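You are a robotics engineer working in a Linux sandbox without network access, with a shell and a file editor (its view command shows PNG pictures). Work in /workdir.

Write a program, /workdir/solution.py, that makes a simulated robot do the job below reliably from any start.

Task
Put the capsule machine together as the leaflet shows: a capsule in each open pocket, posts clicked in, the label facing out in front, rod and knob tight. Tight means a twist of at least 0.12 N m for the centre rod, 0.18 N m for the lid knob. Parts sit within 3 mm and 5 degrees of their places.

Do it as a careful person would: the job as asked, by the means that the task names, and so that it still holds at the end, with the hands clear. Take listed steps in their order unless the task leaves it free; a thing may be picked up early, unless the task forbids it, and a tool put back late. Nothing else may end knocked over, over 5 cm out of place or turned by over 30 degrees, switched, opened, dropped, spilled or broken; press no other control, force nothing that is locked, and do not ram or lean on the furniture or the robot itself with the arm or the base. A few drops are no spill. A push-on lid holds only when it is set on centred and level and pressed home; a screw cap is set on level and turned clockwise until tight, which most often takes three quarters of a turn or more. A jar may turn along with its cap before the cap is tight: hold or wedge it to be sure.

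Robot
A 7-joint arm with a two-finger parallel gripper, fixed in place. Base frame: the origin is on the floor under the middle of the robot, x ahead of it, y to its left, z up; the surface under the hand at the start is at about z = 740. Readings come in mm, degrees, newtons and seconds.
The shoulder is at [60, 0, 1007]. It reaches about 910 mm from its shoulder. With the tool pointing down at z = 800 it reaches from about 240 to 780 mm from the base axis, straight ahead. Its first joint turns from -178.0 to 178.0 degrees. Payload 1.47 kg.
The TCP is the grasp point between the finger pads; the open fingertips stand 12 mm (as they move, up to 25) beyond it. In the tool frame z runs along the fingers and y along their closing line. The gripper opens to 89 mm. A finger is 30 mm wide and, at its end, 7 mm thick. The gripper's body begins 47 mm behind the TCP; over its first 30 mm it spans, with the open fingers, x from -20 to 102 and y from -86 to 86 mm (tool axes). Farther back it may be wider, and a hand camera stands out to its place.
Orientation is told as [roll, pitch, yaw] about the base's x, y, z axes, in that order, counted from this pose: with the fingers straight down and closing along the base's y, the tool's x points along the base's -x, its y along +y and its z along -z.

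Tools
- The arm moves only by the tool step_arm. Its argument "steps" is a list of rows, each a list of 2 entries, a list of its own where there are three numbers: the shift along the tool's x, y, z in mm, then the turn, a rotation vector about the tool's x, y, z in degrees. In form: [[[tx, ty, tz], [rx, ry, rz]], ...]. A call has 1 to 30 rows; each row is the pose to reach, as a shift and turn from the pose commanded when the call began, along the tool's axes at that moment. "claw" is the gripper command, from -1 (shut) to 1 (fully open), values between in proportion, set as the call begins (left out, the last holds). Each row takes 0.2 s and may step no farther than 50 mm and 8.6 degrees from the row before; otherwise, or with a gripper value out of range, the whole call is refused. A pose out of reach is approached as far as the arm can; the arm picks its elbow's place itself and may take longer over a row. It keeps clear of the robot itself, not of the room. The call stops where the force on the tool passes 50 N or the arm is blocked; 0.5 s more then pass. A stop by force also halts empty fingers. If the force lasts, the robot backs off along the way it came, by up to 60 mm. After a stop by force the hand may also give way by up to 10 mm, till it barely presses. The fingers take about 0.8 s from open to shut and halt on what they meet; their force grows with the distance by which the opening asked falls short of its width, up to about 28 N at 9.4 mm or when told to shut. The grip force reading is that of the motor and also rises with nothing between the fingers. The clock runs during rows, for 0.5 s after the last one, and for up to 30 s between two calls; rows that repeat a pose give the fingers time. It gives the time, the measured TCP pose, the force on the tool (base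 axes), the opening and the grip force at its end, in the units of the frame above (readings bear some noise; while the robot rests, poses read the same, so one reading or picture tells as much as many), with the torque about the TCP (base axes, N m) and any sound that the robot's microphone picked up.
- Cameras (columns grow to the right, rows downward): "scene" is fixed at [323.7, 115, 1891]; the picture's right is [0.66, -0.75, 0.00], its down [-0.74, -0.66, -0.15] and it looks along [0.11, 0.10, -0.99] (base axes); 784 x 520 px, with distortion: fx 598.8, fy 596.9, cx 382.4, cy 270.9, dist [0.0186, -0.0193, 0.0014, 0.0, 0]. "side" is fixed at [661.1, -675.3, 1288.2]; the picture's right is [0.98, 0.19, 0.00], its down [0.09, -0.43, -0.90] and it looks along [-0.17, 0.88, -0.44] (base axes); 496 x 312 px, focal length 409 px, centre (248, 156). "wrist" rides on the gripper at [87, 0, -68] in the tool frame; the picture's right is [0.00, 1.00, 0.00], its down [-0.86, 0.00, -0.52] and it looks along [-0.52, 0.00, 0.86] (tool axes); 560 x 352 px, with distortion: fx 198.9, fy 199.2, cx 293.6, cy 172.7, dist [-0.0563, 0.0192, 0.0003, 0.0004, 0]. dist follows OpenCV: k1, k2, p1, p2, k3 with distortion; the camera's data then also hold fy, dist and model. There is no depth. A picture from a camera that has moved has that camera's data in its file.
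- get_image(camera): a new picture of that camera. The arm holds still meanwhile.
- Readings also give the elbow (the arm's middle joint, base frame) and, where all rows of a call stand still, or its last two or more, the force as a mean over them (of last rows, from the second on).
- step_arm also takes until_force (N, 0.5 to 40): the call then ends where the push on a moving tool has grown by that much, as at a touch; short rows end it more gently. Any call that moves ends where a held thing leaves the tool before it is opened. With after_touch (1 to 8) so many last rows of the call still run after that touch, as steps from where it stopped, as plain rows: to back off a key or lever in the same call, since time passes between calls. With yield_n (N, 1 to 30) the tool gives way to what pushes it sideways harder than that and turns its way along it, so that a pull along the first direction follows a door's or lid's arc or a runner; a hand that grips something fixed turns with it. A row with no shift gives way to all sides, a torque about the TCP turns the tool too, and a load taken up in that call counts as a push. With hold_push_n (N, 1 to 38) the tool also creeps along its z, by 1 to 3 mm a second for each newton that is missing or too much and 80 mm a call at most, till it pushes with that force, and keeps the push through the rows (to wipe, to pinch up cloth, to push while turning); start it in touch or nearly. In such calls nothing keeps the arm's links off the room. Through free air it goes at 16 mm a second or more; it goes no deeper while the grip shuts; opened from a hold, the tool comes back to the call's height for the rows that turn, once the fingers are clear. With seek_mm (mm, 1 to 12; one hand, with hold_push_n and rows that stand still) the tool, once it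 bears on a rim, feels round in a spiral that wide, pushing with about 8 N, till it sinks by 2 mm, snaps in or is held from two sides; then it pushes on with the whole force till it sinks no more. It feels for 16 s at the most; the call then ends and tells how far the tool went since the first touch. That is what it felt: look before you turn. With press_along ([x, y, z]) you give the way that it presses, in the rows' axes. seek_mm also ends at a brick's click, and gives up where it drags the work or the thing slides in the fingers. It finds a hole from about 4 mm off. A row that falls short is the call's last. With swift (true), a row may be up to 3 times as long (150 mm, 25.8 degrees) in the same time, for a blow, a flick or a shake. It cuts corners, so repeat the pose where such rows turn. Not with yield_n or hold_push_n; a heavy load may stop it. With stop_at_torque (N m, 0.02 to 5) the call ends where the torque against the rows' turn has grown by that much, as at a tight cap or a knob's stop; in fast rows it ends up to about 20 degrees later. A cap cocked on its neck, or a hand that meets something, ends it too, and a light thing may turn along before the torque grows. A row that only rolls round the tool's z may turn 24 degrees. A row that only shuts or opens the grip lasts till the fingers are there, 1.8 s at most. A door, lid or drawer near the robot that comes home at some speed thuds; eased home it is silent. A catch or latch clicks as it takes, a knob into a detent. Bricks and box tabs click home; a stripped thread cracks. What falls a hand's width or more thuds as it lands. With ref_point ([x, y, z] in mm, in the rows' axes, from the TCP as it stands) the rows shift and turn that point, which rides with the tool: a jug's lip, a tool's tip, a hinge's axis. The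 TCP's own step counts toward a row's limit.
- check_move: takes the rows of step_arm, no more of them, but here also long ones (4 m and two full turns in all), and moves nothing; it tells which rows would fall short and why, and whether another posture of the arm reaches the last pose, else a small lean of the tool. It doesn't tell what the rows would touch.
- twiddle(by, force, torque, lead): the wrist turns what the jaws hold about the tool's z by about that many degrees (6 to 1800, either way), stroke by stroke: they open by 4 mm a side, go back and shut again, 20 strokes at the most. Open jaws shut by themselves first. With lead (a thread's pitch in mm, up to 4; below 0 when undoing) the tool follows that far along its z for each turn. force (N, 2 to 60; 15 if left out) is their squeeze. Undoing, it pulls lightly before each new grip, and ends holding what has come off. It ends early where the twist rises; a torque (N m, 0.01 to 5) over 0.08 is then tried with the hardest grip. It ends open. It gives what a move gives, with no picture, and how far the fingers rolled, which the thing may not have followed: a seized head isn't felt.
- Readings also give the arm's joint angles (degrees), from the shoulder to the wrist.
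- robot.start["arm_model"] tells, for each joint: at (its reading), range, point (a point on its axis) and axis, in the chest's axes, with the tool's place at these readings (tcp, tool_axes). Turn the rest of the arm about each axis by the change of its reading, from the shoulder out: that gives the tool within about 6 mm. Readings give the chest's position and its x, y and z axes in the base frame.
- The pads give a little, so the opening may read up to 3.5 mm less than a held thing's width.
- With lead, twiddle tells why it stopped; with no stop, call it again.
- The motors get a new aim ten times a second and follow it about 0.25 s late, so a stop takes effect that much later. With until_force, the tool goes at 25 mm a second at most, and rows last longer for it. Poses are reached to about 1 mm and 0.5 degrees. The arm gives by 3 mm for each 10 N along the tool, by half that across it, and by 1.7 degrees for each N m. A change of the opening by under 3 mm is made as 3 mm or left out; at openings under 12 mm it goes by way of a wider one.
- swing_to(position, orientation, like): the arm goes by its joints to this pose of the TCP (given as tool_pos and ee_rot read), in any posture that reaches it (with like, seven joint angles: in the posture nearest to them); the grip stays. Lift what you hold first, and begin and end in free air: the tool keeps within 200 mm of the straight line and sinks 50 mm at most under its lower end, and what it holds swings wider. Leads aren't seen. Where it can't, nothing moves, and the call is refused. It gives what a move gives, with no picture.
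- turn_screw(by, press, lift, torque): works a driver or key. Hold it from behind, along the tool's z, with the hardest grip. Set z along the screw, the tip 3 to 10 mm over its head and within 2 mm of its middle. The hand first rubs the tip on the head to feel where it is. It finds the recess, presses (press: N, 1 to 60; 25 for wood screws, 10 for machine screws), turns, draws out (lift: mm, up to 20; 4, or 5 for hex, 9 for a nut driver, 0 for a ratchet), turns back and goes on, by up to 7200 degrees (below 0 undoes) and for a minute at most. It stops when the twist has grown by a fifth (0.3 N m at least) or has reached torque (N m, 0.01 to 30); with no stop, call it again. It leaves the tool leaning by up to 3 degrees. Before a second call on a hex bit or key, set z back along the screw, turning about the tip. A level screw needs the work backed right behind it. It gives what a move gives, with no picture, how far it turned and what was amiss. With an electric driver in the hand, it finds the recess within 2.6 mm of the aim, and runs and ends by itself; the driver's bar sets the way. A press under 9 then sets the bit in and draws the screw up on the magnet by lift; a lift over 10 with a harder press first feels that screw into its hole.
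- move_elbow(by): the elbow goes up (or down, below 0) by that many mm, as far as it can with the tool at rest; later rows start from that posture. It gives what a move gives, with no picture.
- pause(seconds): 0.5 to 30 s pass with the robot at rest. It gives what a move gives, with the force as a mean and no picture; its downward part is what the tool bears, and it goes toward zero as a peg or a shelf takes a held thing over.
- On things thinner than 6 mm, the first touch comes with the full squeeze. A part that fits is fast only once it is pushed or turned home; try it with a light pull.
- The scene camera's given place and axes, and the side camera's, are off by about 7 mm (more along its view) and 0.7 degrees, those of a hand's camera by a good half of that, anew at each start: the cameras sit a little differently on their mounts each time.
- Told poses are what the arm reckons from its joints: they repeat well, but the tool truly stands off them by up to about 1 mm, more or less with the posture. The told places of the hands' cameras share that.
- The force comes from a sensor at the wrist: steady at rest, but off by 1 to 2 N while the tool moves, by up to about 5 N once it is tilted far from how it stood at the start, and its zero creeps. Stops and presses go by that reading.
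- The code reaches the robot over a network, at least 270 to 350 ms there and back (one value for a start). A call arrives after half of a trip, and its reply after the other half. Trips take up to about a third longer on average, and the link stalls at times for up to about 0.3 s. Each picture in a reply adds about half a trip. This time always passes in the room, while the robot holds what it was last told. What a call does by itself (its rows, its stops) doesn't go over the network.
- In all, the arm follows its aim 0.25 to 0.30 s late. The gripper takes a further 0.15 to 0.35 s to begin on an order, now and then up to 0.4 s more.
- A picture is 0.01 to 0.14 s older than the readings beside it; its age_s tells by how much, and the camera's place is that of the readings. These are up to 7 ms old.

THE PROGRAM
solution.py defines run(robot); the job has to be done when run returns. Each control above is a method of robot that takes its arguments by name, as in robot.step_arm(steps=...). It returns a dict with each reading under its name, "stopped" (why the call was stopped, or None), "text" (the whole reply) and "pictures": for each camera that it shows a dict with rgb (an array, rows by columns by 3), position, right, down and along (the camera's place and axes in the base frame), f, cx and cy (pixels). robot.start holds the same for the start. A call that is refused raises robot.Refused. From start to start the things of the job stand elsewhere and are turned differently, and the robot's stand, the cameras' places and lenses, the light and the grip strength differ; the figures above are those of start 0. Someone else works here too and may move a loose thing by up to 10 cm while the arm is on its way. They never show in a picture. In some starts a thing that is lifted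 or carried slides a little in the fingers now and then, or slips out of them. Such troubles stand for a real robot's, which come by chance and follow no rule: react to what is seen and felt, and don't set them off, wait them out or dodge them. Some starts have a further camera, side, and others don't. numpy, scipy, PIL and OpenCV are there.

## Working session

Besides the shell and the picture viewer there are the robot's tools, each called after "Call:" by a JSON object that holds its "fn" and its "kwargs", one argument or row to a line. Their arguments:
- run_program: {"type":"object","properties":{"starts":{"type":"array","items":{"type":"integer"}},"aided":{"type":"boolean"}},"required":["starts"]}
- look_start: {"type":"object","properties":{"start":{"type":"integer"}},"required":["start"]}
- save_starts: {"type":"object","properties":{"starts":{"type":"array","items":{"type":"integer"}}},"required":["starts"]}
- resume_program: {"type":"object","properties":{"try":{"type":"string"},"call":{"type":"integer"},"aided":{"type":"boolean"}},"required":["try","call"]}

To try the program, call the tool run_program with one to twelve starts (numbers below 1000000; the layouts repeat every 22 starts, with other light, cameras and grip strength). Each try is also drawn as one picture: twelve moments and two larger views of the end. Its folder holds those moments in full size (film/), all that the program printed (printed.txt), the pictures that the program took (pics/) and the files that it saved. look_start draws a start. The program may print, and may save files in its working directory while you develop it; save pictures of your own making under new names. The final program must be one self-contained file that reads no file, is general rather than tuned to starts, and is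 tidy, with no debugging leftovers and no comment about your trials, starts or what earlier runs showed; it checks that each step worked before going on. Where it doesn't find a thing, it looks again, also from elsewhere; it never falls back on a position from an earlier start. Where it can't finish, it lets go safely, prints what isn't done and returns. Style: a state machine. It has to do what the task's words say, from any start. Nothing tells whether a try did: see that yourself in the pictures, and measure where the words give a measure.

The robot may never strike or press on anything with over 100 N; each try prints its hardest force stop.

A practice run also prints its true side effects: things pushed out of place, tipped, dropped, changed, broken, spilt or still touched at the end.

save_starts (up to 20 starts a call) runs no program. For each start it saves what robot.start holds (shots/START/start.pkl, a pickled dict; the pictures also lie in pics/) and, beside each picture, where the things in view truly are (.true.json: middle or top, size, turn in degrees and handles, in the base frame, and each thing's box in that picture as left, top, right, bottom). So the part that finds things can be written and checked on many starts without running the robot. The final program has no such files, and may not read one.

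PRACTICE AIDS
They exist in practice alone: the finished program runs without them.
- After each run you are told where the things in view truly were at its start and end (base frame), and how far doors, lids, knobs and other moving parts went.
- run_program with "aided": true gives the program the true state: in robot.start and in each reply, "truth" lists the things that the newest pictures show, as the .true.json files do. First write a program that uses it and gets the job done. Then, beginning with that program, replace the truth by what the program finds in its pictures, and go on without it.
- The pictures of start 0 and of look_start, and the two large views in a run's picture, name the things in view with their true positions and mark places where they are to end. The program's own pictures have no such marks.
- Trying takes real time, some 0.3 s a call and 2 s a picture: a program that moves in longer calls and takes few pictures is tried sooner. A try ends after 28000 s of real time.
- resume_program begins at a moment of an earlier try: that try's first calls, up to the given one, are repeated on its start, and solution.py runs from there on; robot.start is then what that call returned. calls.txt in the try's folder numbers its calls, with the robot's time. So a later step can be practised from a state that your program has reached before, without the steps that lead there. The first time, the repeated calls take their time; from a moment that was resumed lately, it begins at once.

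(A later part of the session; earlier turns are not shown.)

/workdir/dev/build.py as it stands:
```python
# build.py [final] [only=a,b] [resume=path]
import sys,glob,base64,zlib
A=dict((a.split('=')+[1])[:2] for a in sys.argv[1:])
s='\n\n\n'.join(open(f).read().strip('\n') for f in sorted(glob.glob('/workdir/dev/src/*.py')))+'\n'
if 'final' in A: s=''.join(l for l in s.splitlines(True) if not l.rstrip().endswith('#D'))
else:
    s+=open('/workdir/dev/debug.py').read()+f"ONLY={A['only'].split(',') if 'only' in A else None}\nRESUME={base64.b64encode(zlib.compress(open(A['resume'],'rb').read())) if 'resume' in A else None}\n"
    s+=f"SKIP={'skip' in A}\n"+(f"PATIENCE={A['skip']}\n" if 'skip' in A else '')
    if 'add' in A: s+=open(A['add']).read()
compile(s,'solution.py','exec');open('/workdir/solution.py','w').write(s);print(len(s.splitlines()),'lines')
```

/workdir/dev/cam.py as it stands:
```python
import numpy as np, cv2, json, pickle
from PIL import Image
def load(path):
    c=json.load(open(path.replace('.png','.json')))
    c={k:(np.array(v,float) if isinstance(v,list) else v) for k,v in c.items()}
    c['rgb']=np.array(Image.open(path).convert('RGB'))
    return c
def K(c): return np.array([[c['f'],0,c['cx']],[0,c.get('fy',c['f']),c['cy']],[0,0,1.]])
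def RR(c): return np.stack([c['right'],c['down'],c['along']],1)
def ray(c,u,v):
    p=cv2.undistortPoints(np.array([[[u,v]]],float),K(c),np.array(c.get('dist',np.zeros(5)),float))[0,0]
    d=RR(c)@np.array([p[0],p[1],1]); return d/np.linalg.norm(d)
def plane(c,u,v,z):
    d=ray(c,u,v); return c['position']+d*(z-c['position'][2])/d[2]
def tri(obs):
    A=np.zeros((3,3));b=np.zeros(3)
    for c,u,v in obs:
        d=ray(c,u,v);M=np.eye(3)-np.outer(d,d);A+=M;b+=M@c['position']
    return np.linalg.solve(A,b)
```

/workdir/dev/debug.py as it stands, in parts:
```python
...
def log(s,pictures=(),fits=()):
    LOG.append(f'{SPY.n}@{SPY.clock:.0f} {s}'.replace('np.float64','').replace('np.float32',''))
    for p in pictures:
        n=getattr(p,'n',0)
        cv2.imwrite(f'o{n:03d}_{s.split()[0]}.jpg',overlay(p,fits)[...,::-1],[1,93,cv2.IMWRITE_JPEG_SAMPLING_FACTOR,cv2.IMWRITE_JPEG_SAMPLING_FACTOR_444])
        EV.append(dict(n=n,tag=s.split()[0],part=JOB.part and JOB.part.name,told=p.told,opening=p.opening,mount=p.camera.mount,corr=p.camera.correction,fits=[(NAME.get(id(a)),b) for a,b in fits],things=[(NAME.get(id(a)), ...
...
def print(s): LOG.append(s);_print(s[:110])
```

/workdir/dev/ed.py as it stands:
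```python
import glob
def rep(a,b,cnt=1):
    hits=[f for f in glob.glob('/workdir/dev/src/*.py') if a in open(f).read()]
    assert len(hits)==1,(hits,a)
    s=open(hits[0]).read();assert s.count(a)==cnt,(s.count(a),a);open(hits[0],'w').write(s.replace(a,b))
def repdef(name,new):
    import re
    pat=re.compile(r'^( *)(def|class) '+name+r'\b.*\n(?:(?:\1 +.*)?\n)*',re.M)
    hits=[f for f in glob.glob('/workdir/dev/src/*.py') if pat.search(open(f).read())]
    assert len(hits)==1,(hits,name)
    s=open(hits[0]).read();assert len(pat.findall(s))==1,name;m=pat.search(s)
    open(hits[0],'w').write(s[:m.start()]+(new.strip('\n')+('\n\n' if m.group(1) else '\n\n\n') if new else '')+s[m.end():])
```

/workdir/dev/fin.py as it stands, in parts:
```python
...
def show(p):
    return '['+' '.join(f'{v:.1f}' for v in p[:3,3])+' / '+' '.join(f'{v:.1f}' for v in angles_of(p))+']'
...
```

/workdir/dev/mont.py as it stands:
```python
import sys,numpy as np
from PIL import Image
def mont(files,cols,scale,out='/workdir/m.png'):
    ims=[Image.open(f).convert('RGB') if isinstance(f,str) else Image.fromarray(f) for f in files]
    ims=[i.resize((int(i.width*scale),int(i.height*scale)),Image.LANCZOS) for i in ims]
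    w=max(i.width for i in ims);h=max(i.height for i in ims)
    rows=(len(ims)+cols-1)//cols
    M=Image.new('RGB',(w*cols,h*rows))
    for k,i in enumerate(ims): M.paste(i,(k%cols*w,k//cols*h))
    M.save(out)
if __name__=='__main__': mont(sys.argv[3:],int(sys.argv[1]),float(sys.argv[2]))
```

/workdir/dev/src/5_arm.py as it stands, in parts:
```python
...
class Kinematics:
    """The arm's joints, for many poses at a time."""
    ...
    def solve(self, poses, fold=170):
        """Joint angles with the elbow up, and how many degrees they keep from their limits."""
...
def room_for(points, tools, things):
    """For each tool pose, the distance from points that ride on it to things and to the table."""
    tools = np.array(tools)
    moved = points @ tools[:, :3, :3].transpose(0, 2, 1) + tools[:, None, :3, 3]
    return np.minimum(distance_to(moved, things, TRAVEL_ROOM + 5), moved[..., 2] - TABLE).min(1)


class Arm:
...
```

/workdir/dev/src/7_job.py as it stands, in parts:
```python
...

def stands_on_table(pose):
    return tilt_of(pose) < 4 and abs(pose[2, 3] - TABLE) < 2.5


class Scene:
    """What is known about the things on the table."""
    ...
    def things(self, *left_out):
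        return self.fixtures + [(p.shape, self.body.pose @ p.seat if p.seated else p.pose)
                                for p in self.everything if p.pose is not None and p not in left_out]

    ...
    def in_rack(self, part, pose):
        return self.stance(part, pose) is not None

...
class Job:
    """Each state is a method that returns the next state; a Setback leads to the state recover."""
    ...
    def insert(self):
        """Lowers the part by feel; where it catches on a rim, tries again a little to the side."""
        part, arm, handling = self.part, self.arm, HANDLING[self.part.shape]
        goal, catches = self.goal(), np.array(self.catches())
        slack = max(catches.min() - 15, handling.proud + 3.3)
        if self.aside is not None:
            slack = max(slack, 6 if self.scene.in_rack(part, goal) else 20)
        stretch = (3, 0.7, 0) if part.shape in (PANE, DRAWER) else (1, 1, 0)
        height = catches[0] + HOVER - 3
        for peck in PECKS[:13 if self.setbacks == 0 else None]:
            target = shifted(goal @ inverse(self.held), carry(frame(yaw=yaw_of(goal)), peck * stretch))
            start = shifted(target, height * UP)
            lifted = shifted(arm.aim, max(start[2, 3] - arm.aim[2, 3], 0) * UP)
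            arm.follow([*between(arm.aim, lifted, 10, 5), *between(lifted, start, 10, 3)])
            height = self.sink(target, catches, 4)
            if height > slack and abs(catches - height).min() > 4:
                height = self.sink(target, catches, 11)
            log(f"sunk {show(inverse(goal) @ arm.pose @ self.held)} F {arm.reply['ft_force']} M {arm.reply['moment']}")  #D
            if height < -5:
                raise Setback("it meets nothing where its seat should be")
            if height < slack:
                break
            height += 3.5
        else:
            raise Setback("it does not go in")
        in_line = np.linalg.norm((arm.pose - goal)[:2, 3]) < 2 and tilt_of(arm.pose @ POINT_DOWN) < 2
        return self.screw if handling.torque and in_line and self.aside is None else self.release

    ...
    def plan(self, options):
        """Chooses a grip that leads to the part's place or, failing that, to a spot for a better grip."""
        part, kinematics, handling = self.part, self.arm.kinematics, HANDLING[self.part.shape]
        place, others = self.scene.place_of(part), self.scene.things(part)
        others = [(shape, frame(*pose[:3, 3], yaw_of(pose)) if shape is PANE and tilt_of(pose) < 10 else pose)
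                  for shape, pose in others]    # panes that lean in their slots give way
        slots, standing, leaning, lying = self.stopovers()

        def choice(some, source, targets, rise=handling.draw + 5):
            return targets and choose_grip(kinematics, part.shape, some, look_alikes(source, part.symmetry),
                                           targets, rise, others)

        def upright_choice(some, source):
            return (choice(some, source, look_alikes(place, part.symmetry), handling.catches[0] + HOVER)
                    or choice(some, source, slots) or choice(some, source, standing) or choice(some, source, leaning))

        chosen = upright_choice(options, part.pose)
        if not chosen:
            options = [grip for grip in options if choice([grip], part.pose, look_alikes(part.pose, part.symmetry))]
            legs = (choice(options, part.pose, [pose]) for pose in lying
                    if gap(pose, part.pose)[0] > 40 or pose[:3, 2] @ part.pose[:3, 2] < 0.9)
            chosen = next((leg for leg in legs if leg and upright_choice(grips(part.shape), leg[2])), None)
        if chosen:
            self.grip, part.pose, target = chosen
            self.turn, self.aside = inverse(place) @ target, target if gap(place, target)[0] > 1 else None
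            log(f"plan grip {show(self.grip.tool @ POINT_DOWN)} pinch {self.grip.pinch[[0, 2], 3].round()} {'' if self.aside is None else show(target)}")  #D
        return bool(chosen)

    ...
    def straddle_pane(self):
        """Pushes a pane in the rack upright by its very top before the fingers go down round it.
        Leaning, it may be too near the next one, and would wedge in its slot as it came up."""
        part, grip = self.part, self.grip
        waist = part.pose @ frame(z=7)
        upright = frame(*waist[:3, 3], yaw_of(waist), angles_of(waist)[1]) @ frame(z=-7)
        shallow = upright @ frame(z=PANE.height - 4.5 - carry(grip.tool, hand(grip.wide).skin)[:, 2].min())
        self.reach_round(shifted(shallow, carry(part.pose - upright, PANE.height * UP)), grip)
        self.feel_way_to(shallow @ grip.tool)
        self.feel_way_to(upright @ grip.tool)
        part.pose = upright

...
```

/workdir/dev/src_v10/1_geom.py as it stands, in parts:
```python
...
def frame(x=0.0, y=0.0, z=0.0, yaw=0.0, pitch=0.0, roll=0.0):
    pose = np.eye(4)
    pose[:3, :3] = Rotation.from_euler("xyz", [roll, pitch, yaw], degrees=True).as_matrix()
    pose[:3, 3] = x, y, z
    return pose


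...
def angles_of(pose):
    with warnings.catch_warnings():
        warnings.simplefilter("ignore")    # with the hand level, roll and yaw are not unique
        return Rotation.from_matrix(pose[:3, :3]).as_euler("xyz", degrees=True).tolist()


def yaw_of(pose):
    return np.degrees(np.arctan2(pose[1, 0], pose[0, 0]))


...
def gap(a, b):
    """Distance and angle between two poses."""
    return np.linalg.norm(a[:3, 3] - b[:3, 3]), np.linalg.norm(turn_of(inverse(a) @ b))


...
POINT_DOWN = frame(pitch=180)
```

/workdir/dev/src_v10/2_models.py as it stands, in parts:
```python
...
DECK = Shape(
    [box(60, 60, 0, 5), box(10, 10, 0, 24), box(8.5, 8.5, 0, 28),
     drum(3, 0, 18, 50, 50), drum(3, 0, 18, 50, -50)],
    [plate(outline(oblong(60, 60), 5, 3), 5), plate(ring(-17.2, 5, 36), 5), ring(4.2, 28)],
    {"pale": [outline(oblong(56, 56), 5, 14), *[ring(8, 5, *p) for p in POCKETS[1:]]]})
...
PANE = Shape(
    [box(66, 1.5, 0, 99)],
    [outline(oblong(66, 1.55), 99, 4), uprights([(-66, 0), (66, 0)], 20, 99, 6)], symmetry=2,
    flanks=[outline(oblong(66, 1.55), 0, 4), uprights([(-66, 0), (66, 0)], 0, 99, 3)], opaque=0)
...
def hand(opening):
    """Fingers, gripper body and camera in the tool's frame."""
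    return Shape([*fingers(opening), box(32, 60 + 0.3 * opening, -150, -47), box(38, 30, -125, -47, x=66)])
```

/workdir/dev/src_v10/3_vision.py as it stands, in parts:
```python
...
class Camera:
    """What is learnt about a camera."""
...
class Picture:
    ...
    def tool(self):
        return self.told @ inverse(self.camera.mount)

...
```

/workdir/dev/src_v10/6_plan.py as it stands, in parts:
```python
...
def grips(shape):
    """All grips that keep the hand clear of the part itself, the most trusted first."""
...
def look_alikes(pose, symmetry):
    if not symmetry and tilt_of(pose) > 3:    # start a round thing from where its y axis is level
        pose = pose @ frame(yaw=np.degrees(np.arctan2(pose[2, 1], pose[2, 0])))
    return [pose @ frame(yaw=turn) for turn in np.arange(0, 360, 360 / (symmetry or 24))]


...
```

```bash
cd /workdir && python3 - <<'E'
import glob,re,collections,numpy as np
np.set_printoptions(precision=2,suppress=True,linewidth=200)
ok=collections.defaultdict(list);bad=collections.defaultdict(list)
for f in sorted(glob.glob('runs/03[3-6]_*/log.txt')+glob.glob('runs/045_*/log.txt')):
    cur=None;hs=[];sb=False
    for l in open(f):
        if '===' in l:
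            if cur and hs and len(hs)<15 and not sb: ok[cur].append(hs[-1]+[len(hs)]);bad[cur]+=hs[:-1]
            cur=l.split('=== ')[1].strip();hs=[];sb=False
        if 'slipped' in l: sb=True
        if ' sunk ' in l: v=re.findall(r'-?\d+\.\d',l.split('sunk')[1])[:6];hs.append([float(x) for x in v])
for k in ok:
    o=np.array(ok[k]);m=o[:,6]>1
    print(k,len(o),m.sum(),'ok first',o[~m,:2].mean(0),'ok later',o[m,:2].mean(0) if m.any() else '',o[m,:2].std(0) if m.any() else '', 'bad h',np.round(np.array(bad[k])[:12,2]) if bad[k] else '')
o=np.array(ok['deck plate']);b=np.array(bad['deck plate'])
for lo in np.arange(-1,2,0.3):
    f=lambda a:((a[:,1]>=lo)&(a[:,1]<lo+.3)&(abs(a[:,0])<0.8)).sum()
    print(round(lo,1),f(o),f(b))
E
```

```text
coin drawer 38 2 ok first [-0.23 -0.1 ] ok later [-1.75 -0.85] [1.25 0.45] bad h [85. 85. 85. 85. 85.]
coin mechanism 40 0 ok first [-0.09 -0.05] ok later   bad h 
deck plate 37 19 ok first [0.07 0.26] ok later [0.05 0.83] [0.6  0.37] bad h [6. 5. 4. 5. 6. 6. 6. 7. 5. 6. 6. 6.]
brush plate 38 2 ok first [0.16 0.1 ] ok later [0.6  0.55] [0.5  0.85] bad h [12. 16. 16. 16. 15.]
capsule 1 39 0 ok first [-0.09  0.05] ok later   bad h 
capsule 3 41 2 ok first [-0.26  0.03] ok later [ 0.95 -0.25] [0.05 0.15] bad h [5. 5. 5. 5. 5. 5. 5. 5. 5. 5. 5. 5.]
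centre rod 37 0 ok first [-0.01  0.31] ok later   bad h 
post 1 38 1 ok first [-0.06  0.13] ok later [1.1 0. ] [0. 0.] bad h [12.]
post 2 39 0 ok first [0.06 0.12] ok later   bad h 
post 3 40 2 ok first [-0.09 -0.06] ok later [0.85 0.15] [0.05 0.15] bad h [20. 20. 20. 20. 20. 20. 20. 20. 20. 20. 19. 20.]
post 4 40 0 ok first [-0.29  0.1 ] ok later   bad h 
front pane 36 2 ok first [0.02 0.29] ok later [-0.7   0.05] [0.4  0.05] bad h [ 0. -0. 14. 14. 13.  0.]
plain pane 1 36 8 ok first [-0.09 -0.14] ok later [ 2.61 -0.31] [0.59 0.5 ] bad h [101.  98.  98.  98.  97.  97. 114.  97.]
plain pane 2 34 4 ok first [-0.21 -0.14] ok later [ 0.6  -0.03] [2.26 0.34] bad h [99. 98. 98. 98. 97. 97.]
capsule wheel 41 1 ok first [-0.41  0.16] ok later [-0.2  0.5] [0. 0.] bad h [5.]
capsule 2 39 0 ok first [-0.23 -0.13] ok later   bad h 
lid 40 6 ok first [-0.06  0.02] ok later [0.02 1.48] [0.58 0.35] bad h [30. 29. 31. 30.  6.  4. 31. 31. 31. 30. 29. 31.]
plain pane 3 36 12 ok first [-0.29 -0.09] ok later [ 1.75 -0.07] [1.8  0.65] bad h [ 96.  96.  98.  98.  99.  98.  98.  98.  99.  99.  98. 100.]
-1.0 0 1
-0.7 0 4
-0.4 3 7
-0.1 4 13
0.2 10 7
0.5 6 3
0.8 4 2
1.1 4 1
1.4 0 0
1.7 0 3
```

```bash
cd /workdir/dev && python3 - <<'E'
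from ed import *
rep('''            slack = max(slack, 6 if self.scene.in_rack(part, goal) else 20)
''','''            slack = max(slack, 6 if self.scene.in_rack(part, goal) else 20)
        elif part.shape is DECK:
            goal = goal @ frame(y=0.7)    # toward the back, clear of the coin mechanism
''')
E
cd .. && sed -n '/=== post 2/,/=== post 3/p' runs/045_start199/log.txt | cut -c1-150 | head -40;  sed -n '/=== front pane/,/=== plain pane 1/p' runs/045_start209/log.txt | cut -c1-150 | head -60; sed -n '/=== plain pane 3/,/=== lid/p' runs/045_start208/log.txt | cut -c1-150 | head -20
```

```text
230@644 === post 2
230@644 plan grip [-0.0 0.0 110.9 / 0.0 -0.0 0.0] pinch [ 0. 12.] 
234@650 body q 0.83 rack [0.1 -0.1 0.0 / 0.0 0.0 0.0]
234@650 close q 0.92 change [-0.3 0.4 0.0 / 0.0 0.0 0.2] at [190.6 518.1 750.0 / 0.0 0.0 -129.1]
238@658 grip w 17.9 F [0.1, 0.0, 0.7] miss [-0.1 -0.6 -0. ]
239@660 lifted F [0.2, 0.0, -0.1]
243@667 inhand q 0.12 [-0.0 0.0 -0.1 / 0.0 -0.0 -0.0] slid q 0.23 [-5.6 -0.0 -13.0 / 0.0 0.8 0.0] w 17.9
243@667 body q 0.81 machine body [-0.8 0.2 0.0 / 0.0 0.0 -0.0]
246@673 sunk [-1.2 0.1 18.9 / 0.0 0.1 0.0] F [-0.3, 0.1, 1.1] M [0.03, -0.09, -0.03]
249@679 sunk [-1.0 -0.3 18.6 / -0.0 0.6 0.0] F [1.2, 0.9, 0.5] M [0.1, -0.22, -0.03]
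252@684 sunk [-0.9 -0.7 18.6 / -0.1 0.3 0.0] F [1.1, 0.8, 0.8] M [0.05, -0.16, -0.03]
255@689 sunk [-2.2 0.5 18.7 / 0.3 0.4 0.2] F [0.5, 1.0, 1.1] M [0.08, -0.21, -0.04]
258@694 sunk [-0.8 0.9 18.4 / -0.0 0.1 0.2] F [0.1, 1.5, 1.1] M [0.07, 0.01, -0.03]
261@699 sunk [0.9 0.4 18.2 / 0.2 0.1 -0.3] F [1.2, 0.9, 0.9] M [0.03, -0.13, -0.02]
264@704 sunk [-3.0 -1.7 18.3 / -0.1 0.4 0.3] F [1.4, 0.9, 0.6] M [0.06, -0.17, -0.03]
267@709 sunk [-1.8 1.7 18.3 / 0.1 0.3 -0.2] F [0.0, 1.5, 0.9] M [0.1, -0.05, -0.03]
270@714 sunk [0.4 -0.9 18.0 / 0.3 0.1 -0.3] F [0.9, 0.6, 0.8] M [0.01, -0.13, -0.03]
273@720 sunk [-2.6 -0.0 18.1 / -0.1 0.0 -0.2] F [0.9, 0.6, 0.5] M [0.09, -0.06, -0.03]
276@725 sunk [-0.2 1.1 17.8 / 0.0 0.3 0.3] F [-0.2, 1.0, 0.8] M [0.12, -0.01, -0.04]
279@730 sunk [-1.3 -1.6 17.9 / -0.2 0.2 -0.2] F [1.3, 0.6, 0.7] M [0.06, -0.2, -0.02]
282@735 sunk [-1.6 0.9 17.6 / 0.1 0.0 -0.2] F [0.3, 0.6, 1.1] M [-0.01, 0.01, -0.03]
282@735 SETBACK
post 2: it does not go in
287@752 settled 16.6 fit [0.0 0.0 0.0 / 0.0 0.0 0.0]
292@765 inhand q 1.00 [-0.2 -0.0 -0.1 / -0.0 0.0 0.0] slid q 0.97 [-0.1 -0.0 -0.1 / -0.0 0.0 0.0] w 17.9
292@765 body q 0.90 machine body [-0.3 0.0 0.0 / 0.0 0.0 -0.2]
294@770 sunk [-1.6 0.1 11.8 / -0.1 -0.4 0.0] F [0.3, 0.4, 0.7] M [-0.07, 0.04, -0.05]
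296@774 sunk [0.5 0.1 1.0 / 0.1 0.2 -0.5] F [0.2, 0.4, 0.5] M [-0.06, -0.01, -0.04]
300@780 body q 0.86 machine body [0.4 -0.4 0.0 / 0.0 0.0 0.0]
300@780 placed q 0.97 [0.5 -0.4 2.0 / 0.0 0.0 -0.4]
303@786 top 1.5 F [0.1, 0.5, 0.9] lean 0
309@794   ! step_arm heard: snap
309@794 press F [-6.0, -4.7, 27.2] 964.5 heard: snap
311@797 top 0.3 F [-0.5, -0.1, 1.8] lean 0
313@801 === post 3
368@878 === front pane
368@878 plan grip [-0.0 0.0 99.5 / 0.0 -0.0 0.0] pinch [ 0. 13.] 
373@886 body q 0.85 rack [-0.9 0.3 0.0 / 0.0 0.0 -0.2]
373@886 close q 0.88 change [0.4 2.0 0.0 / 4.9 -0.0 0.2] at [312.1 572.3 748.0 / 4.9 -0.0 59.8]
373@886 plan grip [0.0 -0.0 99.5 / 0.0 -0.0 180.0] pinch [ 0. 13.] [313.6 571.0 748.0 / 0.0 0.0 59.6]
379@903 grip w 2.7 F [0.6, -0.4, -0.3] miss [-0.2 -0.6  0.5]
380@905 lifted F [-0.3, 0.1, -0.9]
382@906 inhand q -0.00 [-0.0 0.0 0.0 / 0.0 0.0 -0.0] slid q -0.08 [-0.0 0.0 0.0 / 0.0 0.0 -0.0] w 2.7
382@906 body q 0.82 rack [1.1 -0.0 0.0 / 0.0 0.0 0.1]
384@912 sunk [0.2 0.1 -0.3 / 0.1 0.1 0.1] F [0.0, 0.1, 0.4] M [-0.03, -0.01, 0.01]
387@917 SETBACK
front pane: it was put down for a new grip
393@924 machine q 0.73 [0.1 0.4 0.0 / 0.0 0.0 0.2]
399@936 search 0.78 [311.4 573.6 750.0 / 8.1 0.4 59.7]
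399@936 confirm 0.71 [311.8 572.6 749.8 / 7.6 0.9 59.5]
399@936 plan grip [0.0 -0.0 99.5 / 0.0 -0.0 180.0] pinch [ 0. 13.] [314.4 571.4 748.0 / 0.0 0.0 59.7]
403@951 body q 0.86 rack [-0.1 0.7 0.0 / 0.0 0.0 0.0]
403@951 close q 0.78 change [-0.6 -4.1 -1.3 / -1.8 -0.9 0.4] at [314.2 570.4 748.0 / 5.8 -0.0 59.8]
403@951 plan grip [0.0 -0.0 99.5 / 0.0 -0.0 180.0] pinch [ 0. 13.] [313.8 571.6 748.0 / 0.0 0.0 59.7]
409@966 grip w 2.7 F [-0.5, 0.2, -0.1] miss [-0.2 -0.1  0.5]
410@967 lifted F [-0.3, 0.1, -0.7]
412@968 inhand q -0.00 [-0.0 -0.0 0.0 / 0.0 0.0 0.0] slid q -0.18 [-0.0 -0.0 -12.0 / 0.0 0.0 0.0] w 2.7
412@968 body q 0.82 rack [0.7 -0.2 0.0 / 0.0 0.0 0.0]
414@973 sunk [0.6 -0.1 13.9 / -0.0 0.1 0.1] F [-0.2, -0.2, 0.3] M [0.02, -0.03, 0.0]
416@976 sunk [2.4 0.3 13.5 / -0.0 -0.1 0.1] F [-0.2, -0.4, 0.2] M [0.05, -0.03, 0.0]
418@980 sunk [1.1 -0.9 13.4 / -0.1 -0.2 -0.4] F [0.0, 0.5, 0.3] M [0.1, -0.07, 0.0]
420@984 sunk [-4.2 0.5 0.1 / 0.3 0.2 0.1] F [-0.2, 0.2, 0.2] M [0.0, -0.06, 0.0]
423@990 SETBACK
front pane: it was put down for a new grip
429@998 machine q 0.75 [0.4 0.5 0.0 / 0.0 0.0 0.1]
435@1012 search 0.83 [317.1 568.0 748.9 / -4.6 0.6 59.7]
435@1012 confirm 0.81 [316.0 569.6 748.0 / -3.7 -0.0 59.7]
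435@1012 plan grip [-0.0 0.0 99.5 / 0.0 -0.0 0.0] pinch [ 0. 13.] 
439@1023 body q 0.82 rack [-0.6 0.8 0.0 / 0.0 0.0 -0.0]
439@1023 close q 0.84 change [-0.3 4.4 0.3 / 3.2 -0.0 0.2] at [311.1 571.5 748.0 / -0.5 -0.0 59.9]
439@1023 plan grip [-0.0 0.0 99.5 / 0.0 -0.0 0.0] pinch [ 0. 13.] 
445@1035 grip w 2.7 F [1.2, -0.6, -0.4] miss [0.2 1.  0.3]
446@1037 lifted F [-0.4, -0.1, -0.6]
450@1047 inhand q -0.00 [0.0 -0.0 -0.0 / 0.0 0.0 -0.0] slid q -0.12 [0.0 0.0 4.8 / 0.0 0.0 -0.0] w 2.7
450@1047 body q 0.83 machine body [-0.0 0.2 0.0 / 0.0 0.0 0.0]
453@1058 sunk [-1.1 0.0 -0.3 / 0.1 0.0 0.0] F [-0.3, -0.3, 0.3] M [0.07, -0.07, 0.01]
457@1064 body q 0.69 machine body [-0.0 0.1 0.0 / 0.0 0.0 0.1]
457@1064 placed q 0.91 [0.8 -0.4 0.0 / 0.0 0.0 -0.1]
460@1071 top -0.6 F [-0.2, -0.2, 0.7] lean 0
467@1084 reads 1.12 0.08
467@1084 === plain pane 1
605@1363 === plain pane 3
605@1363 plan grip [-0.0 0.0 99.5 / 0.0 -0.0 0.0] pinch [ 0. 13.] 
611@1372 body q 0.96 rack [-0.2 -0.2 0.0 / 0.0 0.0 -0.0]
611@1372 close q 0.75 change [-0.6 1.6 -1.2 / 5.6 1.4 1.0] at [618.8 216.8 754.6 / -3.1 1.7 174.8]
611@1372 plan grip [-0.0 0.0 99.5 / 0.0 -0.0 0.0] pinch [ 0. 13.] 
616@1382 SETBACK
plain pane 3: the fingers ran into something
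625@1394 machine q 0.67 [0.2 0.3 0.0 / 0.0 0.0 -0.5]
631@1406 search 0.79 [618.1 217.8 748.1 / 7.7 0.0 -6.0]
631@1406 confirm 0.80 [619.1 218.8 748.8 / 8.4 -0.7 -6.0]
631@1406 plan grip [-0.0 0.0 99.5 / 0.0 -0.0 0.0] pinch [ 0. 13.] 
635@1419 body q 0.97 rack [-0.1 0.3 0.0 / 0.0 0.0 -0.1]
635@1419 close q 0.88 change [1.1 1.8 -0.5 / 0.8 -0.7 -0.1] at [618.0 217.4 748.1 / -7.5 -0.0 173.9]
641@1430 grip w 2.7 F [-0.4, -1.3, -0.4] miss [-0.5 -0.2  0.5]
642@1432 lifted F [0.2, -0.7, -0.6]
646@1440 inhand q -0.00 [0.0 -0.0 0.0 / 0.0 0.0 0.0] slid q -0.08 [0.0 -0.0 0.0 / 0.0 0.0 0.0] w 2.7
646@1440 body q 0.69 machine body [0.4 -0.5 0.0 / 0.0 0.0 -0.2]
649@1451 sunk [-0.6 0.1 -0.4 / 0.0 0.0 -0.2] F [-0.6, -0.3, 0.8] M [0.08, 0.06, 0.01]
653@1456 body q 0.71 machine body [-0.2 0.1 0.0 / 0.0 0.0 -0.1]
653@1456 placed q 0.97 [-1.0 0.2 0.0 / 0.0 0.0 -0.0]
```

```bash
cd /workdir/dev && python3 - <<'E'
from ed import *
rep('''def stands_on_table(pose):''','''def without_lean(pane):
    """The pose of a pane in the rack once it is pushed upright in its slot."""
    waist = pane @ frame(z=7)
    return frame(*waist[:3, 3], yaw_of(waist), angles_of(waist)[1]) @ frame(z=-7)


def stands_on_table(pose):''')
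rep('''        part, grip = self.part, self.grip
        waist = part.pose @ frame(z=7)
        upright = frame(*waist[:3, 3], yaw_of(waist), angles_of(waist)[1]) @ frame(z=-7)
''','''        part, grip, upright = self.part, self.grip, without_lean(self.part.pose)
''')
rep('''        chosen = upright_choice(options, part.pose)
''','''        is_straddled = part.shape is PANE and self.scene.in_rack(part, part.pose)
        chosen = upright_choice(options, without_lean(part.pose) if is_straddled else part.pose)
''')
rep('''            self.grip, part.pose, target = chosen
''','''            self.grip, source, target = chosen
            part.pose = min(look_alikes(part.pose, part.symmetry), key=lambda alike: gap(alike, source)[1])
''')
E
cat > g3.py <<'E'
from fin import *
def from_cp(f):
    st=pickle.load(open(f,'rb'));sc=Scene();sc.table=st['table']
    for p in sc.everything:
        d=[d for d in st['parts'] if d['name']==p.name][0];vars(p).update({k:v for k,v in d.items() if k not in('place','symmetry')})
    j=Job.__new__(Job);j.scene=sc;j.arm=a=Arm.__new__(Arm);a.kinematics=Kinematics.__new__(Kinematics);vars(a.kinematics).update(st['kin']);a.camera=Camera();vars(a.camera).update(st['cam'])
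    j.random=np.random.default_rng(0);j.decoys=[];j.setbacks=j.mishaps=0;j.misfit=False;j.failed_grips=[]
    j.part=next(p for p in sc.parts if not p.done);return j
if __name__=='__main__':
    j=from_cp('/workdir/runs/045_start209/cp368.pkl');p=j.part
    for pose in (frame(312.1,572.3,748,59.8,0,4.9),frame(311.8,572.6,749.8,59.5,.9,7.6),frame(314.2,570.4,748,59.8,0,5.8)):
        p.pose=pose;g=grips(PANE)[0]
        print(room_for(hand(14).skin,[pose@g.tool,without_lean(pose)@g.tool],j.scene.things(p)),j.arm.kinematics.solve([pose@g.tool,without_lean(pose)@g.tool]))
        print(j.plan(grips(PANE)),show(j.grip.tool@POINT_DOWN),j.aside,show(p.pose))
E
python3 g3.py
```

```text
[21.43 13.25] (array([[  63.9 ,   36.37,    0.  ,   86.12,    5.81,   57.28, -179.02],
       [  66.17,   36.77,    0.  ,   85.23,   -0.  ,   57.99, -173.61]]), array([-6.02, -0.61]))
True [-0.0 0.0 99.5 / 0.0 -0.0 0.0] None [312.1 572.3 748.0 / 4.9 0.0 59.8]
[26.74 14.3 ] (array([[  62.6 ,   37.19,    0.  ,   84.51,    8.9 ,   59.09,  178.53],
       [  66.13,   37.7 ,    0.  ,   83.19,    0.12,   60.  , -173.42]]), array([-5.53, -0.42]))
True [-0.0 0.0 99.5 / 0.0 -0.0 0.0] None [311.8 572.6 749.8 / 7.6 0.9 59.5]
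[25.52 15.54] (array([[  63.23,   36.2 ,    0.  ,   86.48,    6.89,   57.16,  179.7 ],
       [  65.91,   36.59,    0.  ,   85.53,   -0.  ,   57.87, -173.87]]), array([-6.7 , -0.87]))
True [-0.0 0.0 99.5 / 0.0 -0.0 0.0] None [314.2 570.4 748.0 / 5.8 0.0 59.8]
```

```bash
cd /workdir && python3 dev/build.py
```

```text
2622 lines
```

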